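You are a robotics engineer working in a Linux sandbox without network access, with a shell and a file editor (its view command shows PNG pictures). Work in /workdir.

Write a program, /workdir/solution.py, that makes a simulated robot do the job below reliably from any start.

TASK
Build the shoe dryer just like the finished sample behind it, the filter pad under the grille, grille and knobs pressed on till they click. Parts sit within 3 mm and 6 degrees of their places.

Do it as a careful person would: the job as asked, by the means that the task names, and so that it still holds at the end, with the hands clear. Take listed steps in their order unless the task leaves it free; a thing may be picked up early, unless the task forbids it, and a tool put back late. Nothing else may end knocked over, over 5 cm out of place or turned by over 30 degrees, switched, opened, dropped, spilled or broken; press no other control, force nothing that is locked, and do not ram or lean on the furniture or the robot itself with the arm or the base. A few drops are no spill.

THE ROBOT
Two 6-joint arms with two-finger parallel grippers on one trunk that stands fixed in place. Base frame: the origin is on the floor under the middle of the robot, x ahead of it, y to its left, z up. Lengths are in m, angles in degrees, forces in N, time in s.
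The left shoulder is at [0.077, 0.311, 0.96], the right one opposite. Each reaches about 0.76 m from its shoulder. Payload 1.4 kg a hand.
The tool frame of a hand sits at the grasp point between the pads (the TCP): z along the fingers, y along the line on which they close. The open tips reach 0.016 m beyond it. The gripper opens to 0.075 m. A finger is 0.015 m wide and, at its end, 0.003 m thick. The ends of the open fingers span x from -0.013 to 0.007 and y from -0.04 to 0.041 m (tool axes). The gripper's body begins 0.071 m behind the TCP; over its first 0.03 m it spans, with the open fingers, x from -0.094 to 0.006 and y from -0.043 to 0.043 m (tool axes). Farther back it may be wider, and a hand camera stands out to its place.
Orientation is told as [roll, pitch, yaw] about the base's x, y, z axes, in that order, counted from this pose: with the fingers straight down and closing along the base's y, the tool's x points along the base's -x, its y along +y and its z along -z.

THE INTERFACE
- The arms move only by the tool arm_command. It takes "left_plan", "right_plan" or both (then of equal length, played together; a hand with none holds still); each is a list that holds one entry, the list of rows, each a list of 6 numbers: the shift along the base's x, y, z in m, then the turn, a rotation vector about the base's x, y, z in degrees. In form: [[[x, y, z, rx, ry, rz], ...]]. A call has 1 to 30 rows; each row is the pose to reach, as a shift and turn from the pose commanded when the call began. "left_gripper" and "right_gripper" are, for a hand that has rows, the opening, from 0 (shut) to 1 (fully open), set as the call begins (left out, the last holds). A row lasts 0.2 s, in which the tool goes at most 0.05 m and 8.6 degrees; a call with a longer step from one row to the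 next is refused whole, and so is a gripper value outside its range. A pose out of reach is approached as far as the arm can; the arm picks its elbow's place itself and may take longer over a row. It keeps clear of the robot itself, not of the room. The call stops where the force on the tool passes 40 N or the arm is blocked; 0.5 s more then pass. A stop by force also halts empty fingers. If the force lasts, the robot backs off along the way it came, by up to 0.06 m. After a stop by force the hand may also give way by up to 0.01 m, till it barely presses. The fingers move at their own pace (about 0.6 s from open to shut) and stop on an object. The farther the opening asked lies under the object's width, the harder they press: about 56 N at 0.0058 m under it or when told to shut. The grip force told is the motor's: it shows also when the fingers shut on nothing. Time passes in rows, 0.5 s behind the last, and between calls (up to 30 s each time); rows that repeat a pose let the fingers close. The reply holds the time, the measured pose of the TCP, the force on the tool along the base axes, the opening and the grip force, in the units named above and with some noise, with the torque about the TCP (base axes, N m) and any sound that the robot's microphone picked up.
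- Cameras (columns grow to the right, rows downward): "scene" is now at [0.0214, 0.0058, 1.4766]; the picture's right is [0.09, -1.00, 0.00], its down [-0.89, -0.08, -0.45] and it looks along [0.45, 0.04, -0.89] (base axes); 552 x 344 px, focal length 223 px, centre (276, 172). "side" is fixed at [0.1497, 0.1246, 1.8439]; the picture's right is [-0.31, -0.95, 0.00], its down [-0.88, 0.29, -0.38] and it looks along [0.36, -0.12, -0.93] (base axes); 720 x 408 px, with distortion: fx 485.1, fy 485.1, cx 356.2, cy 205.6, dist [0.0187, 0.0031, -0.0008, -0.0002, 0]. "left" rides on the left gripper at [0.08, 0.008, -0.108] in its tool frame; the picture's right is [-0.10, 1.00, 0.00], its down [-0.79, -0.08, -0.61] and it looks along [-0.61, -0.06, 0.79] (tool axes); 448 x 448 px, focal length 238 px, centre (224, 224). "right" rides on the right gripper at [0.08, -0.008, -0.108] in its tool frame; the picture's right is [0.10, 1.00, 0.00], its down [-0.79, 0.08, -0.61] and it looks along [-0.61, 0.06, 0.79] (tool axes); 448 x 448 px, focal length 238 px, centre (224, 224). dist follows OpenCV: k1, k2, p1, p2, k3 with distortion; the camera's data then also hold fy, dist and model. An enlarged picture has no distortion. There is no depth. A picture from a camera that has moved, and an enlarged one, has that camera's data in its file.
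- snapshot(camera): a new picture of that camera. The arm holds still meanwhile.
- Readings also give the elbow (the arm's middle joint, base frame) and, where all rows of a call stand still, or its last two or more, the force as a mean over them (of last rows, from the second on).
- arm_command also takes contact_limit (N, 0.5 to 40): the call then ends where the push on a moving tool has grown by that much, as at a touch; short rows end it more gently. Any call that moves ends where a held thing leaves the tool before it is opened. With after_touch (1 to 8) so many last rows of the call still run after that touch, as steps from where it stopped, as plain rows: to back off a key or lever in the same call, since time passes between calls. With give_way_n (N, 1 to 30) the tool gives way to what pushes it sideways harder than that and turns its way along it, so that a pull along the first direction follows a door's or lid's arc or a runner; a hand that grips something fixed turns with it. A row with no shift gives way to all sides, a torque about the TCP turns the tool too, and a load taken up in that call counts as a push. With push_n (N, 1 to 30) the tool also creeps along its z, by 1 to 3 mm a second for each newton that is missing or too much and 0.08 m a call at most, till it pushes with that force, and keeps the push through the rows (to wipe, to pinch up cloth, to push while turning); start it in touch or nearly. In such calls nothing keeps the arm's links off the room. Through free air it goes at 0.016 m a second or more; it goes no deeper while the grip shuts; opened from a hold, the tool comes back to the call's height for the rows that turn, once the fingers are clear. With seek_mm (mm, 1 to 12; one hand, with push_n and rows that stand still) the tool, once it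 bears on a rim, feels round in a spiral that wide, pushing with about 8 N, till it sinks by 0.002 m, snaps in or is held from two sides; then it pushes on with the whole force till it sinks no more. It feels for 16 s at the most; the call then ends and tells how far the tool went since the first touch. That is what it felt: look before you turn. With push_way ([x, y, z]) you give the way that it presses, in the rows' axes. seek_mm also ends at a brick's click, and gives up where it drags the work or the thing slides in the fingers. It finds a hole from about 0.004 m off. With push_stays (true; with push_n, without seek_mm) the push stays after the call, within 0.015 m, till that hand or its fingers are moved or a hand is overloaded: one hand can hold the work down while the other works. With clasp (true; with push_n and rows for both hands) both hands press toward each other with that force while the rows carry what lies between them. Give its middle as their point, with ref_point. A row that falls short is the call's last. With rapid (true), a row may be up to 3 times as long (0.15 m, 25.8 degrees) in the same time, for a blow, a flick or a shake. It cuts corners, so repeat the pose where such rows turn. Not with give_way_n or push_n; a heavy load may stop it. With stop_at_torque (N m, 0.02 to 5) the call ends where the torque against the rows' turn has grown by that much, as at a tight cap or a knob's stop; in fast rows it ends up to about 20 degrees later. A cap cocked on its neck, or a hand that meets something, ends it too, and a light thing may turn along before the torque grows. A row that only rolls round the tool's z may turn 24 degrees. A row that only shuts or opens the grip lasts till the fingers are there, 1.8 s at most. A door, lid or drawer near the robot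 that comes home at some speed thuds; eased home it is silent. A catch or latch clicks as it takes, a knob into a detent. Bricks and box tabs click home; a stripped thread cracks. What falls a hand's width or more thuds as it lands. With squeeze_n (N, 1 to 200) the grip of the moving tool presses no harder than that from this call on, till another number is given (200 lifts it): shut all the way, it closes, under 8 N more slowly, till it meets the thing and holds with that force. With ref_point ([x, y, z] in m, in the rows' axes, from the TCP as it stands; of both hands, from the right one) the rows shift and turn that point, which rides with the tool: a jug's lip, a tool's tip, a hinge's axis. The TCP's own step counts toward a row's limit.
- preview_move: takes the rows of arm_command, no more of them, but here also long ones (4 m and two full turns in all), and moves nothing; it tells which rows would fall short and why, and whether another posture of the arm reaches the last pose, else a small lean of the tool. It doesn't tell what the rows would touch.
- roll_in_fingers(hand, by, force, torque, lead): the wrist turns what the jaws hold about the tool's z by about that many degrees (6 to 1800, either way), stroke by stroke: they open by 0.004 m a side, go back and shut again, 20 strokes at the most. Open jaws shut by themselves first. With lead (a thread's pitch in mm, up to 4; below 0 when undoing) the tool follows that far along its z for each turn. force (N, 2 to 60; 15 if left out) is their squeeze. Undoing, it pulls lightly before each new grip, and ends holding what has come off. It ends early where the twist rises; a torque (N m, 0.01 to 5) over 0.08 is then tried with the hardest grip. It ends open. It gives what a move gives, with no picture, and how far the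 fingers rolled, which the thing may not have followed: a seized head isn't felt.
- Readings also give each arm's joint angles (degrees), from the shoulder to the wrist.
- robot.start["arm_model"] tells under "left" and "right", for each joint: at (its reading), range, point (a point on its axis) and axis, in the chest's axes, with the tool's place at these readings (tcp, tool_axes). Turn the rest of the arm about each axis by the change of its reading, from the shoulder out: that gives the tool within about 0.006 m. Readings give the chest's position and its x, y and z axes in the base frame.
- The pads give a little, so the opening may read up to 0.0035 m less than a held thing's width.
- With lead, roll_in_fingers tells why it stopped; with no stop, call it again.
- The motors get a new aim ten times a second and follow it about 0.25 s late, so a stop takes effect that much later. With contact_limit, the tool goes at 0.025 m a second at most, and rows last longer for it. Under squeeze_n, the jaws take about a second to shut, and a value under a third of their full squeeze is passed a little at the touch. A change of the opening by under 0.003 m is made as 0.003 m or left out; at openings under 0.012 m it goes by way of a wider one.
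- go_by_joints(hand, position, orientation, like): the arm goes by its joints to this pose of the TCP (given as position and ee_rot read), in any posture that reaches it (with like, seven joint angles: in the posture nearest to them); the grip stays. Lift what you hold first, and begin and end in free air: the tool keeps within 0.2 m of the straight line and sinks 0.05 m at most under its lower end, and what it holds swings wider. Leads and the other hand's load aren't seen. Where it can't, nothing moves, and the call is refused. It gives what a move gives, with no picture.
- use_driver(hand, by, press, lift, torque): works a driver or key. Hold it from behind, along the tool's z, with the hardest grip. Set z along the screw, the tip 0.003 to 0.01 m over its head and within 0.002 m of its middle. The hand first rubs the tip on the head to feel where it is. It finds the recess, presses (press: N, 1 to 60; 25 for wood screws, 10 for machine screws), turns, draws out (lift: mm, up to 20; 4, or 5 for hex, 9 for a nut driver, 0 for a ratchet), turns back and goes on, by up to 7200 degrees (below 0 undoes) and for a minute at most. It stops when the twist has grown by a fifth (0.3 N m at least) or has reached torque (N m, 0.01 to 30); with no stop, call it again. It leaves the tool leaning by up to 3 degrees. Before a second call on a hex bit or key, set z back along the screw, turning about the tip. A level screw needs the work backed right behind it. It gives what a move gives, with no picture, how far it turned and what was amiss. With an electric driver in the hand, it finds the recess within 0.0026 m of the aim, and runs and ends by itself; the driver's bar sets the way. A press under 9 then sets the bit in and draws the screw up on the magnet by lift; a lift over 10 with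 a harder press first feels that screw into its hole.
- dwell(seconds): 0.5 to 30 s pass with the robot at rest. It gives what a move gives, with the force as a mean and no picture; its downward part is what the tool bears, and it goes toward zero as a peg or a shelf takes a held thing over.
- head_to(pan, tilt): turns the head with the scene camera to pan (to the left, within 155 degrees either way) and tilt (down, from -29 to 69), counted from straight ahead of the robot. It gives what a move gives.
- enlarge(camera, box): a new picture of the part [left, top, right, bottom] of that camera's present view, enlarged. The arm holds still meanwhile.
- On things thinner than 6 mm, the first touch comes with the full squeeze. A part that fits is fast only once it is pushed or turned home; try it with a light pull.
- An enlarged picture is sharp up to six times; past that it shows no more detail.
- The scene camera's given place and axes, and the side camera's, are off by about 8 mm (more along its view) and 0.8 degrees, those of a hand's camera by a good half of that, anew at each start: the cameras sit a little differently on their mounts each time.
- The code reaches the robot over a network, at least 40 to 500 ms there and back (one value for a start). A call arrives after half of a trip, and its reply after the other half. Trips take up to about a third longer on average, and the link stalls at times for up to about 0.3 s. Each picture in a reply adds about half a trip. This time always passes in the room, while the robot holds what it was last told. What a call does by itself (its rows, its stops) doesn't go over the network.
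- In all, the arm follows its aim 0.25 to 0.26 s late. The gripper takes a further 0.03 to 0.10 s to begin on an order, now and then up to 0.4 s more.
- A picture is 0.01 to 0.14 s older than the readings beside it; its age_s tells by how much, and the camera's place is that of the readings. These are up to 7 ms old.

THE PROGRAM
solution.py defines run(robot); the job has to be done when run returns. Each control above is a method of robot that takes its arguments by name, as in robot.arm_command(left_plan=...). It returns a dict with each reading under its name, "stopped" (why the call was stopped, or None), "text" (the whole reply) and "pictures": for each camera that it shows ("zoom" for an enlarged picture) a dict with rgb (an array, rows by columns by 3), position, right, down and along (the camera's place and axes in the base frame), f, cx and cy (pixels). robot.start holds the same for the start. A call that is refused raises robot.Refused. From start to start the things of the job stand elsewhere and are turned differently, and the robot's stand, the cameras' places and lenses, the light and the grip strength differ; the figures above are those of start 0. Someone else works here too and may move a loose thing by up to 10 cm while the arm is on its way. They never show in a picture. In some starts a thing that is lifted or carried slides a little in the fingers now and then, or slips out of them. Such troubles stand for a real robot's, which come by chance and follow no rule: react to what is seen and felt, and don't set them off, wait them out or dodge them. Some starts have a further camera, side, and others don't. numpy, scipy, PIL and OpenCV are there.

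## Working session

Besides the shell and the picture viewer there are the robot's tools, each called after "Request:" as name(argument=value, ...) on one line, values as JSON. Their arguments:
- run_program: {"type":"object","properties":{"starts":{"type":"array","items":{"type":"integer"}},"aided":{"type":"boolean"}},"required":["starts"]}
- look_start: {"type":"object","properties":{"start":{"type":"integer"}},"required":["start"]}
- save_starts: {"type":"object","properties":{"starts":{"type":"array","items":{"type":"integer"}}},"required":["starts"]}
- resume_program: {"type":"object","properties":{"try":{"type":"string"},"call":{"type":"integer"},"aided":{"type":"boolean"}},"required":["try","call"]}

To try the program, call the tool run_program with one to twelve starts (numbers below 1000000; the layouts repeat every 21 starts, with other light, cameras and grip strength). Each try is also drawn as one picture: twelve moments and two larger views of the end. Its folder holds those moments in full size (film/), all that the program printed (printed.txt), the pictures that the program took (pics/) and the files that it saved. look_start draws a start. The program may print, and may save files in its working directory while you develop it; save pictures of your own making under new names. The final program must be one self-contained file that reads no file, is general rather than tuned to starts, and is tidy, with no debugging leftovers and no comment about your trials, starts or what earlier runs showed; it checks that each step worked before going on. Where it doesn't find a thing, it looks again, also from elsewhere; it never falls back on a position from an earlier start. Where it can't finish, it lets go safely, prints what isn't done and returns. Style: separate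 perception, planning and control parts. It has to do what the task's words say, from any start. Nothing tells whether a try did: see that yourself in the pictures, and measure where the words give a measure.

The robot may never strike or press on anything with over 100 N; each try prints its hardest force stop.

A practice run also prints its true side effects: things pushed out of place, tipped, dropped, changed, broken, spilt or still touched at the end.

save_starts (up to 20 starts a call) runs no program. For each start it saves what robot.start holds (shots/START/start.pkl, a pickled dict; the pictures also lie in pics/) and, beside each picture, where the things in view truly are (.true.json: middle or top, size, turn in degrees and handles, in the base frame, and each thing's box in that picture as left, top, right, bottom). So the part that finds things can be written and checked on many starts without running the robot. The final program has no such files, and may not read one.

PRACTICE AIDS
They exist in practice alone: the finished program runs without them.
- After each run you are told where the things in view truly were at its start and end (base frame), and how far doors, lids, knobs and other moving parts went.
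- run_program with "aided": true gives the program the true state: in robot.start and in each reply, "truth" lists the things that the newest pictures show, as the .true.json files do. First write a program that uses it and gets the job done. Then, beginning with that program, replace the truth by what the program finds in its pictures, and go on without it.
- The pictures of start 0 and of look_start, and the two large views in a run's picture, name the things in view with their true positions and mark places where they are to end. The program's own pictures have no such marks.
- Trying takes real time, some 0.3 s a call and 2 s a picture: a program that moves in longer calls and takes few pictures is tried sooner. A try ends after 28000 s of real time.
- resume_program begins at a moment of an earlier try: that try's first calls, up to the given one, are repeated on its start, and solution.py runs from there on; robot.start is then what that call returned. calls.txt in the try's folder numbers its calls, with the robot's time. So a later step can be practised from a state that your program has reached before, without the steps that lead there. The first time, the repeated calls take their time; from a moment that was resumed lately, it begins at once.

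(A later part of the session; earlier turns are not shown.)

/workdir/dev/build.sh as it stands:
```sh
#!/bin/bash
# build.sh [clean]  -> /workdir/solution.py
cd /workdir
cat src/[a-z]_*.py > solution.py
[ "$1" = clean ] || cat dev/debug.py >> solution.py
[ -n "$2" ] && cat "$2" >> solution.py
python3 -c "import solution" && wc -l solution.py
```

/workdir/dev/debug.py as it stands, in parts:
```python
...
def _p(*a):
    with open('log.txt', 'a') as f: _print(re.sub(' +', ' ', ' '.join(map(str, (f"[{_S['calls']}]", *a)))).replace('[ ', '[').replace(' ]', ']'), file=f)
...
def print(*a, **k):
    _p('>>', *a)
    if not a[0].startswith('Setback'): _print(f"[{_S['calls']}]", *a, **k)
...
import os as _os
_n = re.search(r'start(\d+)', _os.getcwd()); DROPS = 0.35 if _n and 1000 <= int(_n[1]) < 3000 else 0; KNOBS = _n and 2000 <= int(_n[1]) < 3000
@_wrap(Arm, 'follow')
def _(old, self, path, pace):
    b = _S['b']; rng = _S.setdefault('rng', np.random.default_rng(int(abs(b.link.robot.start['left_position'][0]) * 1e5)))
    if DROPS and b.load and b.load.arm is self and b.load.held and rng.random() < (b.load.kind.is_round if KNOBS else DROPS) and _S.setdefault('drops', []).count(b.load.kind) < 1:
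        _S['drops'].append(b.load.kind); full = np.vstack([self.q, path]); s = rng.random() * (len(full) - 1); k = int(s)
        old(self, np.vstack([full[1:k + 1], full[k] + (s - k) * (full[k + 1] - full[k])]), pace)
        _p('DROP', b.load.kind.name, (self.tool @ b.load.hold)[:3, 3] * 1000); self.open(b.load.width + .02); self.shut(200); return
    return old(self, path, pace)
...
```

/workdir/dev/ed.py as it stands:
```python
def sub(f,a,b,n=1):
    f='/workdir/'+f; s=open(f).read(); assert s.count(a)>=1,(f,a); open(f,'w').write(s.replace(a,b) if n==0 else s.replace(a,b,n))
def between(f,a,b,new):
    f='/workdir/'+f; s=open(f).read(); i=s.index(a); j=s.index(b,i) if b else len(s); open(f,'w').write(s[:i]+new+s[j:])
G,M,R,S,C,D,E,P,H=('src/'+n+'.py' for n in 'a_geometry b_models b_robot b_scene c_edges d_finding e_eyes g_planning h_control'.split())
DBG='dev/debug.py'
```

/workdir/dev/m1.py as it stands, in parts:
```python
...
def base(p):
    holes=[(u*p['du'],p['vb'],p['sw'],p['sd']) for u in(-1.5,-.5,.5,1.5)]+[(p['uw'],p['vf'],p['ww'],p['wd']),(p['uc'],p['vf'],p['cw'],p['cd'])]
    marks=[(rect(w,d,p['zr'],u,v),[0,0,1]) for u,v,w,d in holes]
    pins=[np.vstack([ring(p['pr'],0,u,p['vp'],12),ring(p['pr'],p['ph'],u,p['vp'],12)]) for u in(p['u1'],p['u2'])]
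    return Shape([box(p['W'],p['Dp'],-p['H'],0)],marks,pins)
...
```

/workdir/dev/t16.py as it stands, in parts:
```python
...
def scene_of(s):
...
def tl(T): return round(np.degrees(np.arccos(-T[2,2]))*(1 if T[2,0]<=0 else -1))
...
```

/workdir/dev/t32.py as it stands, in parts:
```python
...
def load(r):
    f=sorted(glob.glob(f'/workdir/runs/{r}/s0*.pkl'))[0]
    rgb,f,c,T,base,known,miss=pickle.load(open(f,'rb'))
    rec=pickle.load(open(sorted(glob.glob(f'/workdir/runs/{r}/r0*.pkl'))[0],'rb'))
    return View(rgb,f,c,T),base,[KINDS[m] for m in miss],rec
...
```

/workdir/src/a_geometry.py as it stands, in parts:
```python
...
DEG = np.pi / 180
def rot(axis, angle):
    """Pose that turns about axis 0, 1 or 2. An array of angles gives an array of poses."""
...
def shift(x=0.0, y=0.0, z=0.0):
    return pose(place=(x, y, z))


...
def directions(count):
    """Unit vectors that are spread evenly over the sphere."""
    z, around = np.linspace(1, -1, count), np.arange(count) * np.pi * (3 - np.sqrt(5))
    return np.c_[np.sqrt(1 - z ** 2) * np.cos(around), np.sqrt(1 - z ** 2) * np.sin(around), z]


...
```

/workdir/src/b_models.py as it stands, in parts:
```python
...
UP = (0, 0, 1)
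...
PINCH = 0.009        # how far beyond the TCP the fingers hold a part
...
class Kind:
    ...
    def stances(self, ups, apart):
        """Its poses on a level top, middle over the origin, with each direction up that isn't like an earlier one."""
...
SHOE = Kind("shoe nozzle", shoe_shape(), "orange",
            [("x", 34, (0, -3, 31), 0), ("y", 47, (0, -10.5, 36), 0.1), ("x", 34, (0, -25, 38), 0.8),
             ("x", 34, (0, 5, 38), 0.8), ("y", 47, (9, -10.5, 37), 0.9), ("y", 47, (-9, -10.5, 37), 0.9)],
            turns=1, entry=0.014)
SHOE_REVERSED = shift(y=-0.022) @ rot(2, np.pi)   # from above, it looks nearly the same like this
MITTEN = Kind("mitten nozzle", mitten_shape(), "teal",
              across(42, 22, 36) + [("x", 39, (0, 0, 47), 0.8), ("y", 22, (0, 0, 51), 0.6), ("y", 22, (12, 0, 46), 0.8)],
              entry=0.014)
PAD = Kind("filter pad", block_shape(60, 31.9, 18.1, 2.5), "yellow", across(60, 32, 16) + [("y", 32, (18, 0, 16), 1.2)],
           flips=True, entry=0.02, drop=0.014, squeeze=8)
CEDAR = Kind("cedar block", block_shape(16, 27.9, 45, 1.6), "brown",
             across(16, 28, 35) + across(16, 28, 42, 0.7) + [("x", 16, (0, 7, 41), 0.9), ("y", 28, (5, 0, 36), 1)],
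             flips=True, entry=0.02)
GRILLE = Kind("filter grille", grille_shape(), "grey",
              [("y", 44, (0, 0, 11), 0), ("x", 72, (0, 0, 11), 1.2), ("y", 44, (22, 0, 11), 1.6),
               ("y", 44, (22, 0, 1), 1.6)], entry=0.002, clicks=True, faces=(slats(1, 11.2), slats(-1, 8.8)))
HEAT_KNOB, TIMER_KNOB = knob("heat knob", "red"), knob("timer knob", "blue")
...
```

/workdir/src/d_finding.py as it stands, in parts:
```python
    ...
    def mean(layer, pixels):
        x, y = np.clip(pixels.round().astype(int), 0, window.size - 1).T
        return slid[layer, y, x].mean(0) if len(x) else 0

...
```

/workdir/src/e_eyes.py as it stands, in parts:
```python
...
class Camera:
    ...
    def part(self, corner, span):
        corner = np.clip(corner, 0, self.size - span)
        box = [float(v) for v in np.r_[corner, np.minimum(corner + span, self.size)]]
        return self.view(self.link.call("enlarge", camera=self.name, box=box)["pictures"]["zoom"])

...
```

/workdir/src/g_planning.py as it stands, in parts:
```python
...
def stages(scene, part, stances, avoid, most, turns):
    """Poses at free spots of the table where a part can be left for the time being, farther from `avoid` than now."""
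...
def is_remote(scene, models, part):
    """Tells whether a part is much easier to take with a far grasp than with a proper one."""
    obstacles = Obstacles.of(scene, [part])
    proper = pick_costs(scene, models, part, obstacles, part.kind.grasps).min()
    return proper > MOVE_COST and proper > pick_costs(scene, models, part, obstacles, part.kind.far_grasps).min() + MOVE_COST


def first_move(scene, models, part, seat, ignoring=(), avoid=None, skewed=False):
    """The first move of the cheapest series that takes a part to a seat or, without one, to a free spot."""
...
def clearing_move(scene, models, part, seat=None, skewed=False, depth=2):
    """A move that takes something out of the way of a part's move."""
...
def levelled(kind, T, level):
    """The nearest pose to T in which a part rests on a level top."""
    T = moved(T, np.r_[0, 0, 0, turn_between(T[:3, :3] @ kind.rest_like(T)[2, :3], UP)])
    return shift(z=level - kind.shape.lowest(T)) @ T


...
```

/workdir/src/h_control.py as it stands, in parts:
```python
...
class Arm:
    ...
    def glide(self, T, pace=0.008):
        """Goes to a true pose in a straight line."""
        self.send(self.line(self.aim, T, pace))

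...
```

```bash
cd /workdir && ls -d runs/03[6-9]_* runs/040_* | wc -l; ls runs/03[6-9]_*/log.txt runs/040_*/log.txt | wc -l; grep -c "left the" runs/0[23]*/log.txt | grep -v ':0' | head -40; grep -E "left the" runs/042_start2004/log.txt | cut -c1-120; cd dev; cat > e1.py <<'EOF'
from ed import *
between(M,'    @cached_property\n    def rests','    @cached_property\n    def leans','''    @cached_property
    def rests(self):
        """The ways in which it can lie on a level top and not tip over at a touch, upright first."""
        centre = np.mean([solid.mean(0) for solid in self.shape.solids], axis=0)
        faces = -ConvexHull(self.shape.points).equations[:, :3]
        ups = np.vstack([faces, directions(2000)])
        heights = ((centre - self.shape.points) @ ups.T).max(0)
        steady = [ups[k] for k in np.argsort(heights[:len(faces)])
                  if heights[ups @ ups[k] > np.cos(14 * DEG)].min() > heights[k] - 1e-6]
        return self.stances([UP, *steady], 21)

''')
EOF
python3 e1.py; ./build.sh dbg; python3 - <<'EOF'
from t16 import *
np.set_printoptions(precision=2,suppress=True,linewidth=200)
for K in (SHOE,MITTEN,LONG_DUCT,SHORT_DUCT,PAD,CEDAR,GRILLE,HEAT_KNOB):
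    print(K.name,[ (r[2,:3], round(np.degrees(np.arccos(r[2,2].clip(-1,1))))) for r in K.rests])
EOF
head -20 t7.py; nproc
```

```text
27
24
runs/020_start3/log.txt:4
runs/021_start1008/log.txt:2
runs/021_start1010/log.txt:3
runs/021_start1014/log.txt:5
runs/027_start22/log.txt:2
runs/030_start44/log.txt:2
[136] >> Setback: the heat knob has left the fingers.
[198] >> Setback: the timer knob has left the fingers.
[611] !! [] stopped in row 6 (left hand): the held thing left the tool; the commanded pose is now the measured one
[611] >> Setback: the left arm was stopped (stopped in row 6 (left hand): the held thing left the tool; the commanded po
2714 solution.py
shoe nozzle [(array([0., 0., 1.]), 0), (array([-1.,  0.,  0.]), 90), (array([1., 0., 0.]), 90), (array([0.  , 0.82, 0.57]), 56), (array([ 0.  , -1.  , -0.01]), 91), (array([ 0.,  0., -1.]), 180)]
mitten nozzle [(array([0., 0., 1.]), 0), (array([ 0.  ,  1.  , -0.05]), 93), (array([-0.99,  0.  ,  0.11]), 84), (array([ 0.,  0., -1.]), 180)]
long duct [(array([0., 0., 1.]), 0), (array([0., 1., 0.]), 90), (array([1., 0., 0.]), 90), (array([ 0.,  0., -1.]), 180)]
short duct [(array([0., 0., 1.]), 0), (array([0., 1., 0.]), 90), (array([1., 0., 0.]), 90), (array([ 0.,  0., -1.]), 180)]
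filter pad [(array([0., 0., 1.]), 0), (array([0., 1., 0.]), 90), (array([-1.,  0.,  0.]), 90)]
cedar block [(array([0., 0., 1.]), 0), (array([-1.,  0.,  0.]), 90), (array([0., 1., 0.]), 90), (array([0.57, 0.82, 0.  ]), 90)]
filter grille [(array([0., 0., 1.]), 0), (array([ 0.,  0., -1.]), 180), (array([ 0., -1.,  0.]), 90), (array([-1.,  0.,  0.]), 90)]
heat knob [(array([0., 0., 1.]), 0), (array([ 0.,  0., -1.]), 180), (array([ 0.1, -1. ,  0. ]), 90)]
from t4 import *
import sys
def std_seats():
    S=lambda k,p,z,u=None:Seat(k,shift(p[0]*MM,p[1]*MM,z*MM),u)
    pad=S(PAD,WELL,-20);d=[S(k,p,-20) for k,p in zip((LONG_DUCT,LONG_DUCT,SHORT_DUCT,SHORT_DUCT),DUCT_SOCKETS)]
    n=[S(k,p,z,u) for k,p,z,u in zip((SHOE,SHOE,MITTEN,MITTEN),DUCT_SOCKETS,(100,100,60,60),d)]
    return [pad,S(GRILLE,WELL,0,pad),S(HEAT_KNOB,PINS[0],1),S(TIMER_KNOB,PINS[1],1),S(CEDAR,SLOT,-20),d[2],d[3],n[2],n[3],d[0],d[1],n[0],n[1]]
2
```

```bash
cd /workdir/dev && sed -i 's/directions(2000)\]/directions(20000)]/' ../src/b_models.py && ./build.sh dbg && python3 - <<'EOF'
from t16 import *
np.set_printoptions(precision=2,suppress=True,linewidth=200)
for K in (SHOE,MITTEN,LONG_DUCT,SHORT_DUCT,PAD,CEDAR,GRILLE,HEAT_KNOB):
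    t=time.time();print(K.name,[ (r[2,:3], round(np.degrees(np.arccos(r[2,2].clip(-1,1))))) for r in K.rests],round(time.time()-t,2))
EOF
cat > t74.py <<'EOF'
from t16 import *
np.set_printoptions(precision=2,suppress=True,linewidth=200)
def ang(T): return round(np.degrees(np.arccos(T[2,2].clip(-1,1))))
rng=np.random.default_rng(int(sys.argv[1]))
for K in [dict(s=SHOE,m=MITTEN,l=LONG_DUCT,d=SHORT_DUCT,p=PAD,c=CEDAR,g=GRILLE,k=HEAT_KNOB)[c] for c in sys.argv[2]]:
  for rest in K.rests[1:]:
    for n in range(int(sys.argv[3])):
        s=int(rng.choice([0,1,2,4,5,7,8,9,10,11,14]));sc,M=scene_of(s)
        for seat in sc.seats:
            if seat.kind is K: break
            p=[p for p in sc.loose if p.kind is seat.kind][0]; p.T=sc.base@seat.place; seat.part=p
        p=[p for p in sc.loose if p.kind is K][0]
        spots=stages(sc,p,[rest],None,16,np.array([rng.uniform(0,360)]));p.T=spots[rng.integers(len(spots))]
        out=[];t=time.time();p0=p.T[:2,3]
        for _ in range(7):
            m=first_move(sc,M,p,seat)
            if not m.part: m=clearing_move(sc,M,p,seat)
            if not m.part and is_remote(sc,M,p): m=first_move(sc,M,p,None,skewed=True)
            if not m.part: out.append('NONE');break
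            out.append(f"{'' if m.part is p else m.part.kind.name}{'LR'[m.arm]}{m.cost:.1f}:{tl(m.part.T@m.grasp)}>{tl(m.place@m.grasp)}={'seat' if m.seat else ang(m.place)}")
            if m.seat: break
            m.part.T=levelled(m.part.kind,m.place,sc.level)
        print(K.name,ang(rest),rest[2,:2].round(1),'L',s,p0,' '.join(out),'%.0fs'%(time.time()-t),flush=True)
EOF
export OMP_NUM_THREADS=1 OPENBLAS_NUM_THREADS=1; (timeout 560 python3 t74.py 1 s 3 > o1.txt &  timeout 560 python3 t74.py 2 mg 3 > o2.txt; wait); cat o1.txt o2.txt
```

```text
2714 solution.py
shoe nozzle [(array([0., 0., 1.]), 0), (array([-1.,  0.,  0.]), 90), (array([1., 0., 0.]), 90), (array([0.  , 0.82, 0.57]), 56), (array([ 0.  , -1.  , -0.01]), 91), (array([ 0.,  0., -1.]), 180)] 0.03
mitten nozzle [(array([0., 0., 1.]), 0), (array([ 0.  ,  1.  , -0.05]), 93), (array([-0.99,  0.  ,  0.11]), 84), (array([ 0.,  0., -1.]), 180)] 0.01
long duct [(array([0., 0., 1.]), 0), (array([0., 1., 0.]), 90), (array([1., 0., 0.]), 90), (array([ 0.,  0., -1.]), 180)] 0.0
short duct [(array([0., 0., 1.]), 0), (array([0., 1., 0.]), 90), (array([1., 0., 0.]), 90), (array([ 0.,  0., -1.]), 180)] 0.0
filter pad [(array([0., 0., 1.]), 0), (array([0., 1., 0.]), 90), (array([-1.,  0.,  0.]), 90)] 0.01
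cedar block [(array([0., 0., 1.]), 0), (array([-1.,  0.,  0.]), 90), (array([0., 1., 0.]), 90)] 0.01
filter grille [(array([0., 0., 1.]), 0), (array([ 0.,  0., -1.]), 180), (array([ 0., -1.,  0.]), 90), (array([-1.,  0.,  0.]), 90)] 0.0
heat knob [(array([0., 0., 1.]), 0), (array([ 0.,  0., -1.]), 180), (array([ 0.1, -1. ,  0. ]), 90)] 0.01
shoe nozzle 90 [-1.  0.] L 7 [ 0.42 -0.38] R5.3:0>0=90 R4.2:50>-40=0 R1.9:55>55=seat 5s
shoe nozzle 90 [-1.  0.] L 0 [ 0.32 -0.07] R2.9:0>0=90 L1.8:40>-50=seat 2s
shoe nozzle 90 [-1.  0.] L 2 [ 0.36 -0.06] L3.0:0>0=90 L1.9:-30>60=seat 2s
shoe nozzle 90 [1. 0.] L 4 [0.34 0.12] L3.8:0>0=90 L2.7:50>-40=0 L1.2:35>35=seat 4s
shoe nozzle 90 [1. 0.] L 9 [0.36 0.11] L3.6:0>0=90 L2.5:50>-40=0 L1.1:25>25=seat 2s
shoe nozzle 90 [1. 0.] L 11 [ 0.57 -0.36] R4.3:40>40=90 L2.9:50>-40=0 L1.4:45>45=seat 3s
shoe nozzle 56 [0.  0.8] L 10 [0.46 0.26] L2.3:26>-30=0 L1.3:40>40=seat 1s
shoe nozzle 56 [0.  0.8] L 1 [0.42 0.07] L2.4:-26>30=0 R1.3:40>40=seat 1s
shoe nozzle 56 [0.  0.8] L 14 [0.61 0.3 ] L4.1:34>34=56 L2.9:-36>20=0 L1.6:50>50=seat 2s
shoe nozzle 91 [ 0. -1.] L 11 [0.59 0.24] L2.9:51>-40=0 L1.4:45>45=seat 2s
shoe nozzle 91 [ 0. -1.] L 0 [ 0.48 -0.33] R2.6:51>-40=0 L1.1:30>30=seat 2s
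shoe nozzle 91 [ 0. -1.] L 7 [ 0.66 -0.4 ] NONE 0s
shoe nozzle 180 [0. 0.] L 10 [ 0.35 -0.03] NONE 3s
shoe nozzle 180 [0. 0.] L 4 [ 0.39 -0.32] NONE 3s
shoe nozzle 180 [0. 0.] L 9 [0.56 0.45] NONE 1s
mitten nozzle 93 [0. 1.] L 11 [ 0.38 -0.01] R3.6:7>7=93 R2.1:-33>60=seat 2s
mitten nozzle 93 [0. 1.] L 5 [0.47 0.15] L4.3:47>47=93 R2.1:-33>60=seat 1s
mitten nozzle 93 [0. 1.] L 4 [ 0.57 -0.24] R3.6:3>3=93 R2.1:-33>60=seat 1s
mitten nozzle 84 [-1.  0.] L 14 [ 0.53 -0.29] R3.8:16>16=84 R2.8:-34>50=0 R1.6:50>50=seat 2s
mitten nozzle 84 [-1.  0.] L 8 [ 0.35 -0.07] R2.3:44>-40=0 R1.0:15>15=seat 2s
mitten nozzle 84 [-1.  0.] L 4 [ 0.36 -0.4 ] R2.5:-6>-6=84 R1.4:49>-35=seat 2s
mitten nozzle 180 [0. 0.] L 10 [0.36 0.21] L4.9:0>0=180 L3.9:-40>47=93 L2.1:-33>60=seat 3s
mitten nozzle 180 [0. 0.] L 14 [0.58 0.38] long ductL1.0:15>15=0 L7.5:50>-37=93 L5.6:-3>-3=93 L3.3:-28>65=seat 8s
mitten nozzle 180 [0. 0.] L 14 [0.6  0.28] long ductL1.0:15>15=0 L7.5:50>-37=93 L5.6:-3>-3=93 L3.3:-28>65=seat 11s
filter grille 180 [0. 0.] L 5 [ 0.43 -0.25] R10.4:0>0=180 L7.2:-30>60=90 R2.8:55>-35=seat 5s
filter grille 180 [0. 0.] L 4 [ 0.36 -0.04] L10.0:0>0=180 L6.8:-30>60=90 R3.3:-45>45=seat 8s/workdir/dev/t16.py:16: RuntimeWarning: invalid value encountered in arccos
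  def tl(T): return round(np.degrees(np.arccos(-T[2,2]))*(1 if T[2,0]<=0 else -1))
Traceback (most recent call last):
  File "/workdir/dev/t74.py", line 20, in <module>
    out.append(f"{'' if m.part is p else m.part.kind.name}{'LR'[m.arm]}{m.cost:.1f}:{tl(m.part.T@m.grasp)}>{tl(m.place@m.grasp)}={'seat' if m.seat else ang(m.place)}")
                                                                                     ~~^^^^^^^^^^^^^^^^^^
  File "/workdir/dev/t16.py", line 16, in tl
    def tl(T): return round(np.degrees(np.arccos(-T[2,2]))*(1 if T[2,0]<=0 else -1))
                      ~~~~~^^^^^^^^^^^^^^^^^^^^^^^^^^^^^^^^^^^^^^^^^^^^^^^^^^^^^^^^^
ValueError: cannot convert float NaN to integer
```

```bash
cd /workdir/dev && sed -i 's/np.arccos(-T\[2,2\]))/np.arccos(-T[2,2].clip(-1,1)))/' t16.py && cat > e1.py <<'EOF'
from ed import *
sub(M,'''             ("x", 34, (0, 5, 38), 0.8), ("y", 47, (9, -10.5, 37), 0.9), ("y", 47, (-9, -10.5, 37), 0.9)],
            turns=1, entry=0.014)''','''             ("x", 34, (0, 5, 38), 0.8), ("y", 47, (9, -10.5, 37), 0.9), ("y", 47, (-9, -10.5, 37), 0.9),
             ("x", 34, (0, -14, 28), 1.2)], turns=1, entry=0.014)''')
EOF
python3 e1.py; ./build.sh dbg; export OMP_NUM_THREADS=1 OPENBLAS_NUM_THREADS=1; (timeout 560 python3 t74.py 3 sc 5 > o1.txt &  timeout 560 python3 t74.py 4 gpdl 3 > o2.txt; wait); grep -v "shoe nozzle 90\|shoe nozzle 56" o1.txt; cat o2.txt
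```

```text
2714 solution.py
shoe nozzle 91 [ 0. -1.] L 7 [ 0.51 -0.38] R2.8:1>1=91 R1.8:-31>60=seat 3s
shoe nozzle 91 [ 0. -1.] L 8 [ 0.48 -0.05] R2.9:19>19=91 R1.8:-31>60=seat 3s
shoe nozzle 91 [ 0. -1.] L 14 [0.66 0.3 ] L4.4:49>49=91 L2.8:1>1=91 L1.7:-36>55=seat 3s
shoe nozzle 91 [ 0. -1.] L 2 [ 0.32 -0.04] L2.8:-1>-1=91 L1.7:-36>55=seat 3s
shoe nozzle 91 [ 0. -1.] L 4 [ 0.42 -0.4 ] R2.8:1>1=91 R1.7:-36>55=seat 3s
shoe nozzle 180 [0. 0.] L 5 [ 0.36 -0.42] R5.4:0>0=180 L4.3:50>-39=91 L1.7:-36>55=seat 10s
shoe nozzle 180 [0. 0.] L 0 [ 0.51 -0.29] R5.4:0>0=180 L4.3:50>-39=91 L1.7:-36>55=seat 11s
shoe nozzle 180 [0. 0.] L 14 [ 0.61 -0.28] R6.6:20>20=180 L4.7:50>-39=91 L1.9:-31>60=seat 4s
shoe nozzle 180 [0. 0.] L 4 [0.37 0.03] L4.3:50>-39=91 L1.7:-36>55=seat 4s
shoe nozzle 180 [0. 0.] L 8 [0.58 0.06] R4.3:50>-39=91 R1.8:-31>60=seat 6s
cedar block 90 [-1.  0.] L 11 [0.64 0.26] L4.4:-35>55=seat 4s
cedar block 90 [-1.  0.] L 2 [0.53 0.22] L4.6:40>-50=0 R1.1:5>5=seat 5s
cedar block 90 [-1.  0.] L 8 [ 0.29 -0.53] R5.4:0>0=90 L3.2:-30>60=seat 9s
cedar block 90 [-1.  0.] L 7 [0.62 0.07] L6.1:50>-40=0 L2.2:5>5=0 R1.2:25>25=seat 8s
cedar block 90 [-1.  0.] L 1 [ 0.44 -0.09] R5.8:0>0=90 R3.1:-35>55=seat 6s
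cedar block 90 [0. 1.] L 10 [0.38 0.11] L3.2:0>0=90 L1.9:-35>55=seat 5s
cedar block 90 [0. 1.] L 1 [ 0.5  -0.01] L4.0:20>20=90 L2.6:50>-40=0 R1.1:-10>-10=seat 7s
cedar block 90 [0. 1.] L 14 [0.48 0.03] R4.4:20>20=90 R2.6:-35>55=seat 2s
cedar block 90 [0. 1.] L 2 [ 0.38 -0.13] R3.9:10>10=90 L2.6:50>-40=0 R1.1:5>5=seat 10s
cedar block 90 [0. 1.] L 11 [0.49 0.1 ] L2.8:50>-40=0 R1.3:30>30=seat 4s
filter grille 180 [0. 0.] L 9 [ 0.5 -0.1] R9.2:0>0=180 R5.6:40>-50=90 L2.0:55>-35=seat 6s
filter grille 180 [0. 0.] L 14 [0.5  0.02] L14.9:30>30=180 L9.6:40>-50=90 L6.2:0>0=90 L5.2:-40>50=0 L3.5:30>30=seat 5s
filter grille 180 [0. 0.] L 5 [0.49 0.13] L10.9:30>30=180 L7.2:-30>60=90 R2.8:55>-35=seat 5s
filter grille 90 [ 0. -1.] L 8 [ 0.44 -0.09] R5.7:-40>50=0 R1.6:0>0=seat 1s
filter grille 90 [ 0. -1.] L 9 [ 0.4  -0.01] R7.0:-10>-10=90 R4.8:-40>50=0 L1.6:0>0=seat 2s
filter grille 90 [ 0. -1.] L 4 [ 0.56 -0.33] R7.2:10>10=90 R5.0:-40>50=0 L1.8:10>10=seat 2s
filter grille 90 [-1.  0.] L 11 [ 0.51 -0.35] R3.4:0>0=90 L2.2:55>-35=seat 2s
filter grille 90 [-1.  0.] L 14 [0.5  0.02] L5.3:55>-35=seat 1s
filter grille 90 [-1.  0.] L 10 [0.55 0.31] L4.3:30>30=90 R2.9:-45>45=seat 4s
filter pad 90 [0. 1.] L 8 [ 0.32 -0.38] mitten nozzleR1.0:0>0=0 R3.1:-35>55=seat 10s
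filter pad 90 [0. 1.] L 4 [ 0.56 -0.33] shoe nozzleR1.0:0>0=0 mitten nozzleR1.0:0>0=0 R2.3:-35>55=seat 9s
filter pad 90 [0. 1.] L 2 [0.35 0.07] R2.9:-35>55=seat 1s
filter pad 90 [-1.  0.] L 7 [0.47 0.06] L4.2:10>10=90 L3.2:-40>50=0 R1.9:30>30=seat 3s
filter pad 90 [-1.  0.] L 11 [0.5  0.24] L3.2:0>0=90 L2.1:50>-40=seat 2s
filter pad 90 [-1.  0.] L 11 [ 0.51 -0.37] R3.1:20>20=90 L2.1:50>-40=seat 2s
short duct 90 [0. 1.] L 1 [ 0.47 -0.28] R2.7:40>-50=0 R1.1:25>25=seat 2s
short duct 90 [0. 1.] L 11 [0.57 0.26] L3.5:0>0=90 L1.9:-35>55=seat 2s
short duct 90 [0. 1.] L 0 [0.48 0.31] L2.9:40>-50=0 L1.2:35>35=seat 2s
short duct 90 [1. 0.] L 0 [ 0.34 -0.01] L2.5:50>-40=seat 2s
short duct 90 [1. 0.] L 1 [ 0.44 -0.2 ] R2.4:40>-50=0 R1.1:25>25=seat 2s
short duct 90 [1. 0.] L 10 [ 0.55 -0.34] R2.6:20>20=90 R1.5:50>-40=seat 2s
short duct 180 [0. 0.] L 7 [ 0.44 -0.38] R5.0:0>0=180 L3.8:-40>50=90 R1.9:-35>55=seat 6s
short duct 180 [0. 0.] L 7 [ 0.54 -0.34] R5.0:10>10=180 L3.8:-40>50=90 R1.9:-35>55=seat 6s
short duct 180 [0. 0.] L 14 [ 0.56 -0.28] R5.9:-40>50=90 R4.2:-30>60=0 R2.2:45>45=seat 2s
long duct 90 [0. 1.] L 1 [ 0.38 -0.3 ] R3.8:20>20=90 L2.1:-30>60=seat 1s
long duct 90 [0. 1.] L 7 [ 0.52 -0.42] R3.7:20>20=90 R1.9:-35>55=seat 1s
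long duct 90 [0. 1.] L 4 [ 0.4  -0.41] R6.1:-20>-20=90 R4.1:40>40=90 L1.9:-35>55=seat 2s
long duct 90 [1. 0.] L 0 [ 0.43 -0.2 ] R2.5:-30>60=0 L1.1:25>25=seat 2s
long duct 90 [1. 0.] L 11 [0.37 0.23] L3.7:0>0=90 L2.6:40>-50=0 L1.3:40>40=seat 2s
long duct 90 [1. 0.] L 1 [ 0.51 -0.46] long ductR1.0:15>15=0 R3.9:30>30=90 R2.7:-30>60=0 R1.2:35>35=seat 4s
long duct 180 [0. 0.] L 8 [ 0.29 -0.15] R4.7:-20>-20=180 L3.3:60>-30=90 L1.9:-30>60=seat 6s
long duct 180 [0. 0.] L 11 [0.53 0.18] L4.0:60>-30=90 L2.6:40>-50=0 L1.3:40>40=seat 3s
long duct 180 [0. 0.] L 5 [ 0.37 -0.29] R4.8:-30>-30=180 R3.8:60>-30=90 R1.9:-35>55=seat 3s
```

```bash
cd /workdir/dev && cat > e1.py <<'EOF'
from ed import *
sub(DBG,"1000 <= int(_n[1]) < 3000 else 0;","1000 <= int(_n[1]) < 4000 else 0; NOZZLES = _n and 3000 <= int(_n[1]) < 4000;")
sub(DBG,"(b.load.kind.is_round if KNOBS else DROPS)","(b.load.kind.is_round if KNOBS else b.load.kind in (SHOE, MITTEN) if NOZZLES else DROPS)")
sub(DBG,"s = rng.random() * (len(full) - 1); k = int(s)","s = rng.random() * (len(full) - 1) * (.5 if NOZZLES else 1); k = int(s)")
sub(DBG,"        _p('DROP',","""        if NOZZLES: self.glide(shift(z=.04) @ self.aim); self.glide(self.aim @ shift(z=PINCH) @ rot(1, (np.arcsin(-self.aim[2, 0]) - (20 if abs(self.aim[2, 0]) > .4 else -50) * DEG) * -1) @ shift(z=-PINCH))
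        _p('DROP',""")
EOF
python3 e1.py; ./build.sh dbg; python3 - <<'EOF'
from t16 import *
for t in (0,20,45):
    aim=rot(1,np.pi-t*DEG)
    new=aim@rot(1,(np.arcsin(-aim[2,0])-(20 if abs(aim[2,0])>.4 else -50)*DEG)*-1)
    print(tl(aim),tl(new))
EOF
```

```text
2715 solution.py
0 50
20 90
45 70
```

```bash
cd /workdir/dev && cat > e1.py <<'EOF'
from ed import *
sub(DBG,"(np.arcsin(-self.aim[2, 0]) - (20 if abs(self.aim[2, 0]) > .4 else -50) * DEG) * -1)","np.arcsin(-self.aim[2, 0]) - (-10 if abs(self.aim[2, 0]) > .5 else 60) * DEG)")
EOF
python3 e1.py; ./build.sh dbg; python3 -c "print([(n,n%21) for n in range(3000,3012)])"
```

```text
2715 solution.py
[(3000, 18), (3001, 19), (3002, 20), (3003, 0), (3004, 1), (3005, 2), (3006, 3), (3007, 4), (3008, 5), (3009, 6), (3010, 7), (3011, 8)]
```

Request:
run_program(starts=[2004,3000,3001,3003,3005,3007], aided=true)

```text
start 2004: the program ran to its end; ended at 1463 s after 742 calls; force stops 0; side effects: none; picture: runs/043_start2004/film.png
truly, at the start (base frame, m): long duct middle [0.517, 0.505, 0.807], turned -90.0 degrees; long duct middle [0.633, 0.008, 0.807], turned 172.0 degrees; short duct middle [0.503, 0.346, 0.787], turned 96.0 degrees; short duct middle [0.336, -0.191, 0.787], turned 139.0 degrees; shoe nozzle middle [0.73, -0.105, 0.763], turned 175.0 degrees; shoe nozzle middle [0.361, 0.254, 0.763], turned -152.0 degrees; mitten nozzle middle [0.63, 0.075, 0.769], turned -67.0 degrees; mitten nozzle middle [0.373, -0.255, 0.769], turned 8.0 degrees; filter pad middle [0.375, -0.067, 0.749], turned 11.0 degrees; cedar block middle [0.503, -0.171, 0.762], turned -36.0 degrees; filter grille middle [0.344, 0.142, 0.746], turned -110.0 degrees; heat knob middle [0.378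, 0.457, 0.749], turned 149.0 degrees; timer knob middle [0.314, -0.284, 0.749], turned 164.0 degrees; dryer base middle [0.52, 0.08, 0.771], turned -90.0 degrees
truly, at the end (base frame, m): long duct middle [0.55, 0.173, 0.837], turned -90.0 degrees; long duct middle [0.55, 0.111, 0.837], turned 90.0 degrees; short duct middle [0.55, 0.049, 0.817], turned 90.0 degrees; short duct middle [0.55, -0.013, 0.817], turned 90.0 degrees; shoe nozzle middle [0.54, 0.111, 0.913], turned -90.0 degrees; shoe nozzle middle [0.54, 0.173, 0.913], turned -90.0 degrees; mitten nozzle middle [0.55, -0.013, 0.879], turned -91.0 degrees; mitten nozzle middle [0.55, 0.049, 0.879], turned 90.0 degrees; filter pad middle [0.488, 0.15, 0.779], turned 90.0 degrees; cedar block middle [0.488, 0.08, 0.792], turned -89.0 degrees; filter grille middle [0.488, 0.15, 0.796], turned 90.0 degrees; heat knob middle [0.488, 0.032, 0.8], turned 20.0 degrees; timer knob middle [0.488, -0.018, 0.801], turned 151.0 degrees
[742] end t=1461 real=1440 cpu=123 726MB
[742] The shoe dryer is built.

start 3000: the program ran to its end; ended at 1889 s after 946 calls; force stops 0; side effects: sd nozzle0 on the floor; picture: runs/043_start3000/film.png
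truly, at the start (base frame, m): long duct middle [0.632, 0.155, 0.807], turned 64.0 degrees; long duct middle [0.601, -0.333, 0.807], turned 10.0 degrees; short duct middle [0.484, 0.102, 0.787], turned 101.0 degrees; short duct middle [0.676, -0.176, 0.787], turned 137.0 degrees; shoe nozzle middle [0.33, -0.204, 0.763], turned -125.0 degrees; shoe nozzle middle [0.558, 0.173, 0.763], turned 95.0 degrees; mitten nozzle middle [0.676, 0.217, 0.769], turned 15.0 degrees; mitten nozzle middle [0.398, -0.143, 0.769], turned 80.0 degrees; filter pad middle [0.354, -0.295, 0.749], turned -132.0 degrees; cedar block middle [0.505, -0.563, 0.762], turned 139.0 degrees; filter grille middle [0.354, 0.019, 0.746], turned 139.0 degrees; heat knob middle [0.434, 0.086, 0.749], turned 178.0 degrees; timer knob middle [0.431, -0.389, 0.749], turned 68.0 degrees; dryer base middle [0.52, -0.12, 0.771], turned -90.0 degrees; folded football shirt middle [0.475, 0.757, 0.791], turned -90.0 degrees; folded football shirt middle [0.47, 0.758, 0.771], turned -89.0 degrees
truly, at the end (base frame, m): long duct middle [0.55, -0.027, 0.837], turned -90.0 degrees; long duct middle [0.55, -0.089, 0.837], turned 90.0 degrees; short duct middle [0.55, -0.151, 0.817], turned 90.0 degrees; short duct middle [0.55, -0.213, 0.817], turned 90.0 degrees; shoe nozzle middle [0.557, -0.343, 0.017], turned -79.0 degrees; shoe nozzle middle [0.54, -0.027, 0.913], turned -90.0 degrees; mitten nozzle middle [0.551, -0.213, 0.879], turned -90.0 degrees; mitten nozzle middle [0.55, -0.151, 0.879], turned -90.0 degrees; filter pad middle [0.488, -0.05, 0.779], turned -90.0 degrees; cedar block middle [0.488, -0.12, 0.792], turned -91.0 degrees; filter grille middle [0.488, -0.05, 0.796], turned -90.0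 degrees; heat knob middle [0.488, -0.168, 0.8], turned 88.0 degrees; timer knob middle [0.488, -0.218, 0.8], turned 68.0 degrees
[946] end t=1889 real=1655 cpu=146 460MB
[946] Not done: shoe nozzle.

start 3001: the program ran to its end; ended at 2165 s after 867 calls; force stops 0; side effects: sd nozzle1 on the floor; picture: runs/043_start3001/film.png
truly, at the start (base frame, m): long duct middle [0.602, 0.316, 0.807], turned -62.0 degrees; long duct middle [0.394, -0.269, 0.807], turned 79.0 degrees; short duct middle [0.383, 0.442, 0.787], turned 164.0 degrees; short duct middle [0.556, -0.325, 0.787], turned -70.0 degrees; shoe nozzle middle [0.349, -0.193, 0.763], turned 156.0 degrees; shoe nozzle middle [0.337, 0.201, 0.763], turned -60.0 degrees; mitten nozzle middle [0.514, 0.395, 0.769], turned -14.0 degrees; mitten nozzle middle [0.507, -0.2, 0.769], turned 19.0 degrees; filter pad middle [0.441, -0.18, 0.749], turned 107.0 degrees; cedar block middle [0.634, -0.249, 0.762], turned -173.0 degrees; filter grille middle [0.351, 0.108, 0.746], turned -92.0 degrees; heat knob middle [0.399, 0.263, 0.749], turned 116.0 degrees; timer knob middle [0.506, -0.416, 0.749], turned -53.0 degrees; dryer base middle [0.52, 0.03, 0.771], turned -90.0 degrees
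truly, at the end (base frame, m): long duct middle [0.55, 0.123, 0.837], turned -90.0 degrees; long duct middle [0.55, 0.061, 0.837], turned 90.0 degrees; short duct middle [0.55, -0.001, 0.817], turned 90.0 degrees; short duct middle [0.55, -0.063, 0.817], turned -90.0 degrees; shoe nozzle middle [0.539, 0.123, 0.913], turned -91.0 degrees; shoe nozzle middle [0.815, -0.755, 0.023], turned 159.0 degrees; mitten nozzle middle [0.55, -0.064, 0.879], turned 90.0 degrees; mitten nozzle middle [0.55, -0.001, 0.879], turned -90.0 degrees; filter pad middle [0.488, 0.1, 0.779], turned -90.0 degrees; cedar block middle [0.488, 0.03, 0.792], turned -90.0 degrees; filter grille middle [0.488, 0.1, 0.796], turned -90.0 degrees; heat knob middle [0.488, -0.018, 0.8], turned 101.0 degrees; timer knob middle [0.488, -0.068, 0.8], turned -112.0 degrees
[867] end t=2165 real=1761 cpu=79 391MB
[867] Not done: shoe nozzle.

start 3003: the program ran to its end; ended at 1393 s after 830 calls; force stops 0; side effects: none; picture: runs/043_start3003/film.png
truly, at the start (base frame, m): long duct middle [0.531, 0.485, 0.807], turned 52.0 degrees; long duct middle [0.343, -0.328, 0.807], turned -67.0 degrees; short duct middle [0.517, 0.231, 0.787], turned -39.0 degrees; short duct middle [0.558, -0.366, 0.787], turned 82.0 degrees; shoe nozzle middle [0.549, -0.191, 0.763], turned 82.0 degrees; shoe nozzle middle [0.576, 0.348, 0.763], turned 89.0 degrees; mitten nozzle middle [0.627, 0.24, 0.769], turned 59.0 degrees; mitten nozzle middle [0.472, -0.196, 0.769], turned 73.0 degrees; filter pad middle [0.395, -0.033, 0.749], turned -42.0 degrees; cedar block middle [0.61, -0.271, 0.762], turned 17.0 degrees; filter grille middle [0.384, 0.065, 0.746], turned -172.0 degrees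; heat knob middle [0.375, 0.139, 0.749], turned -58.0 degrees; timer knob middle [0.339, -0.163, 0.749], turned -98.0 degrees
truly, at the end (base frame, m): long duct middle [0.55, 0.123, 0.837], turned 90.0 degrees; long duct middle [0.55, 0.061, 0.837], turned -90.0 degrees; short duct middle [0.55, -0.063, 0.817], turned -90.0 degrees; short duct middle [0.55, -0.001, 0.817], turned 90.0 degrees; shoe nozzle middle [0.54, 0.123, 0.913], turned -90.0 degrees; shoe nozzle middle [0.54, 0.06, 0.913], turned -90.0 degrees; mitten nozzle middle [0.551, -0.001, 0.879], turned 90.0 degrees; mitten nozzle middle [0.55, -0.063, 0.879], turned 90.0 degrees; filter pad middle [0.488, 0.1, 0.779], turned 90.0 degrees; cedar block middle [0.488, 0.03, 0.792], turned 90.0 degrees; filter grille middle [0.488, 0.1, 0.796], turned 90.0 degrees; heat knob middle [0.488, -0.018, 0.8], turned 62.0 degrees; timer knob middle [0.488, -0.068, 0.8], turned 99.0 degrees
[830] end t=1391 real=1412 cpu=118 459MB
[830] The shoe dryer is built.

start 3005: the program ran to its end; ended at 1941 s after 1027 calls; force stops 0; side effects: sd nozzle3 on the floor; picture: runs/043_start3005/film.png
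truly, at the start (base frame, m): long duct middle [0.535, 0.164, 0.807], turned 29.0 degrees; long duct middle [0.408, -0.321, 0.807], turned -117.0 degrees; short duct middle [0.329, -0.134, 0.787], turned -147.0 degrees; short duct middle [0.601, -0.424, 0.787], turned -107.0 degrees; shoe nozzle middle [0.648, -0.069, 0.763], turned -3.0 degrees; shoe nozzle middle [0.452, 0.297, 0.763], turned 113.0 degrees; mitten nozzle middle [0.552, 0.104, 0.769], turned -99.0 degrees; mitten nozzle middle [0.33, -0.322, 0.769], turned 100.0 degrees; filter pad middle [0.488, -0.313, 0.749], turned 62.0 degrees; cedar block middle [0.472, -0.388, 0.762], turned 135.0 degrees; filter grille middle [0.395, -0.036, 0.746], turned -49.0 degrees; heat knob middle [0.388, 0.13, 0.749], turned -100.0 degrees; timer knob middle [0.501, -0.5, 0.749], turned 22.0 degrees; dryer base middle [0.52, -0.12, 0.771], turned -90.0 degrees; folded football shirt middle [0.475, 0.757, 0.791], turned -90.0 degrees
truly, at the end (base frame, m): long duct middle [0.55, -0.089, 0.837], turned -90.0 degrees; long duct middle [0.55, -0.027, 0.837], turned -90.0 degrees; short duct middle [0.55, -0.151, 0.817], turned -90.0 degrees; short duct middle [0.55, -0.213, 0.817], turned -90.0 degrees; shoe nozzle middle [0.54, -0.089, 0.913], turned -90.0 degrees; shoe nozzle middle [0.539, -0.027, 0.913], turned -89.0 degrees; mitten nozzle middle [0.55, -0.151, 0.879], turned -90.0 degrees; mitten nozzle middle [0.191, -0.344, 0.012], turned 57.0 degrees; filter pad middle [0.489, -0.05, 0.779], turned 90.0 degrees; cedar block middle [0.488, -0.12, 0.792], turned 90.0 degrees; filter grille middle [0.488, -0.05, 0.796], turned -90.0 degrees; heat knob middle [0.488, -0.168, 0.8], turned -147.0 degrees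; timer knob middle [0.488, -0.218, 0.8], turned 20.0 degrees
[1027] end t=1941 real=1685 cpu=124 598MB
[1027] Not done: mitten nozzle.

start 3007: the program ran to its end; ended at 1871 s after 995 calls; force stops 0; side effects: sd nozzle1 on the floor; picture: runs/043_start3007/film.png
truly, at the start (base frame, m): long duct middle [0.476, 0.162, 0.807], turned 35.0 degrees; long duct middle [0.353, -0.19, 0.807], turned -18.0 degrees; short duct middle [0.549, 0.289, 0.787], turned -102.0 degrees; short duct middle [0.635, -0.023, 0.787], turned -17.0 degrees; shoe nozzle middle [0.477, -0.33, 0.763], turned 10.0 degrees; shoe nozzle middle [0.344, 0.372, 0.763], turned -169.0 degrees; mitten nozzle middle [0.677, 0.094, 0.769], turned 171.0 degrees; mitten nozzle middle [0.489, -0.396, 0.769], turned -73.0 degrees; filter pad middle [0.395, -0.062, 0.749], turned -34.0 degrees; cedar block middle [0.624, -0.312, 0.762], turned -148.0 degrees; filter grille middle [0.363, 0.094, 0.746], turned -10.0 degrees; heat knob middle [0.425, 0.327, 0.749], turned -124.0 degrees; timer knob middle [0.389, -0.418, 0.749], turned -35.0 degrees; dryer base middle [0.52, -0.02, 0.771], turned -90.0 degrees
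truly, at the end (base frame, m): long duct middle [0.55, 0.073, 0.837], turned 90.0 degrees; long duct middle [0.55, 0.011, 0.837], turned 90.0 degrees; short duct middle [0.55, -0.051, 0.817], turned -90.0 degrees; short duct middle [0.55, -0.113, 0.817], turned -90.0 degrees; shoe nozzle middle [0.54, 0.072, 0.913], turned -90.0 degrees; shoe nozzle middle [-0.183, 0.391, 0.023], turned 111.0 degrees; mitten nozzle middle [0.551, -0.05, 0.879], turned -90.0 degrees; mitten nozzle middle [0.551, -0.112, 0.879], turned 90.0 degrees; filter pad middle [0.488, 0.05, 0.779], turned 90.0 degrees; cedar block middle [0.488, -0.02, 0.792], turned -90.0 degrees; filter grille middle [0.488, 0.05, 0.796], turned -90.0 degrees; heat knob middle [0.488, -0.068, 0.8], turned -173.0 degrees; timer knob middle [0.488, -0.118, 0.8], turned -22.0 degrees
[995] end t=1871 real=1646 cpu=114 689MB
[995] Not done: shoe nozzle.
```

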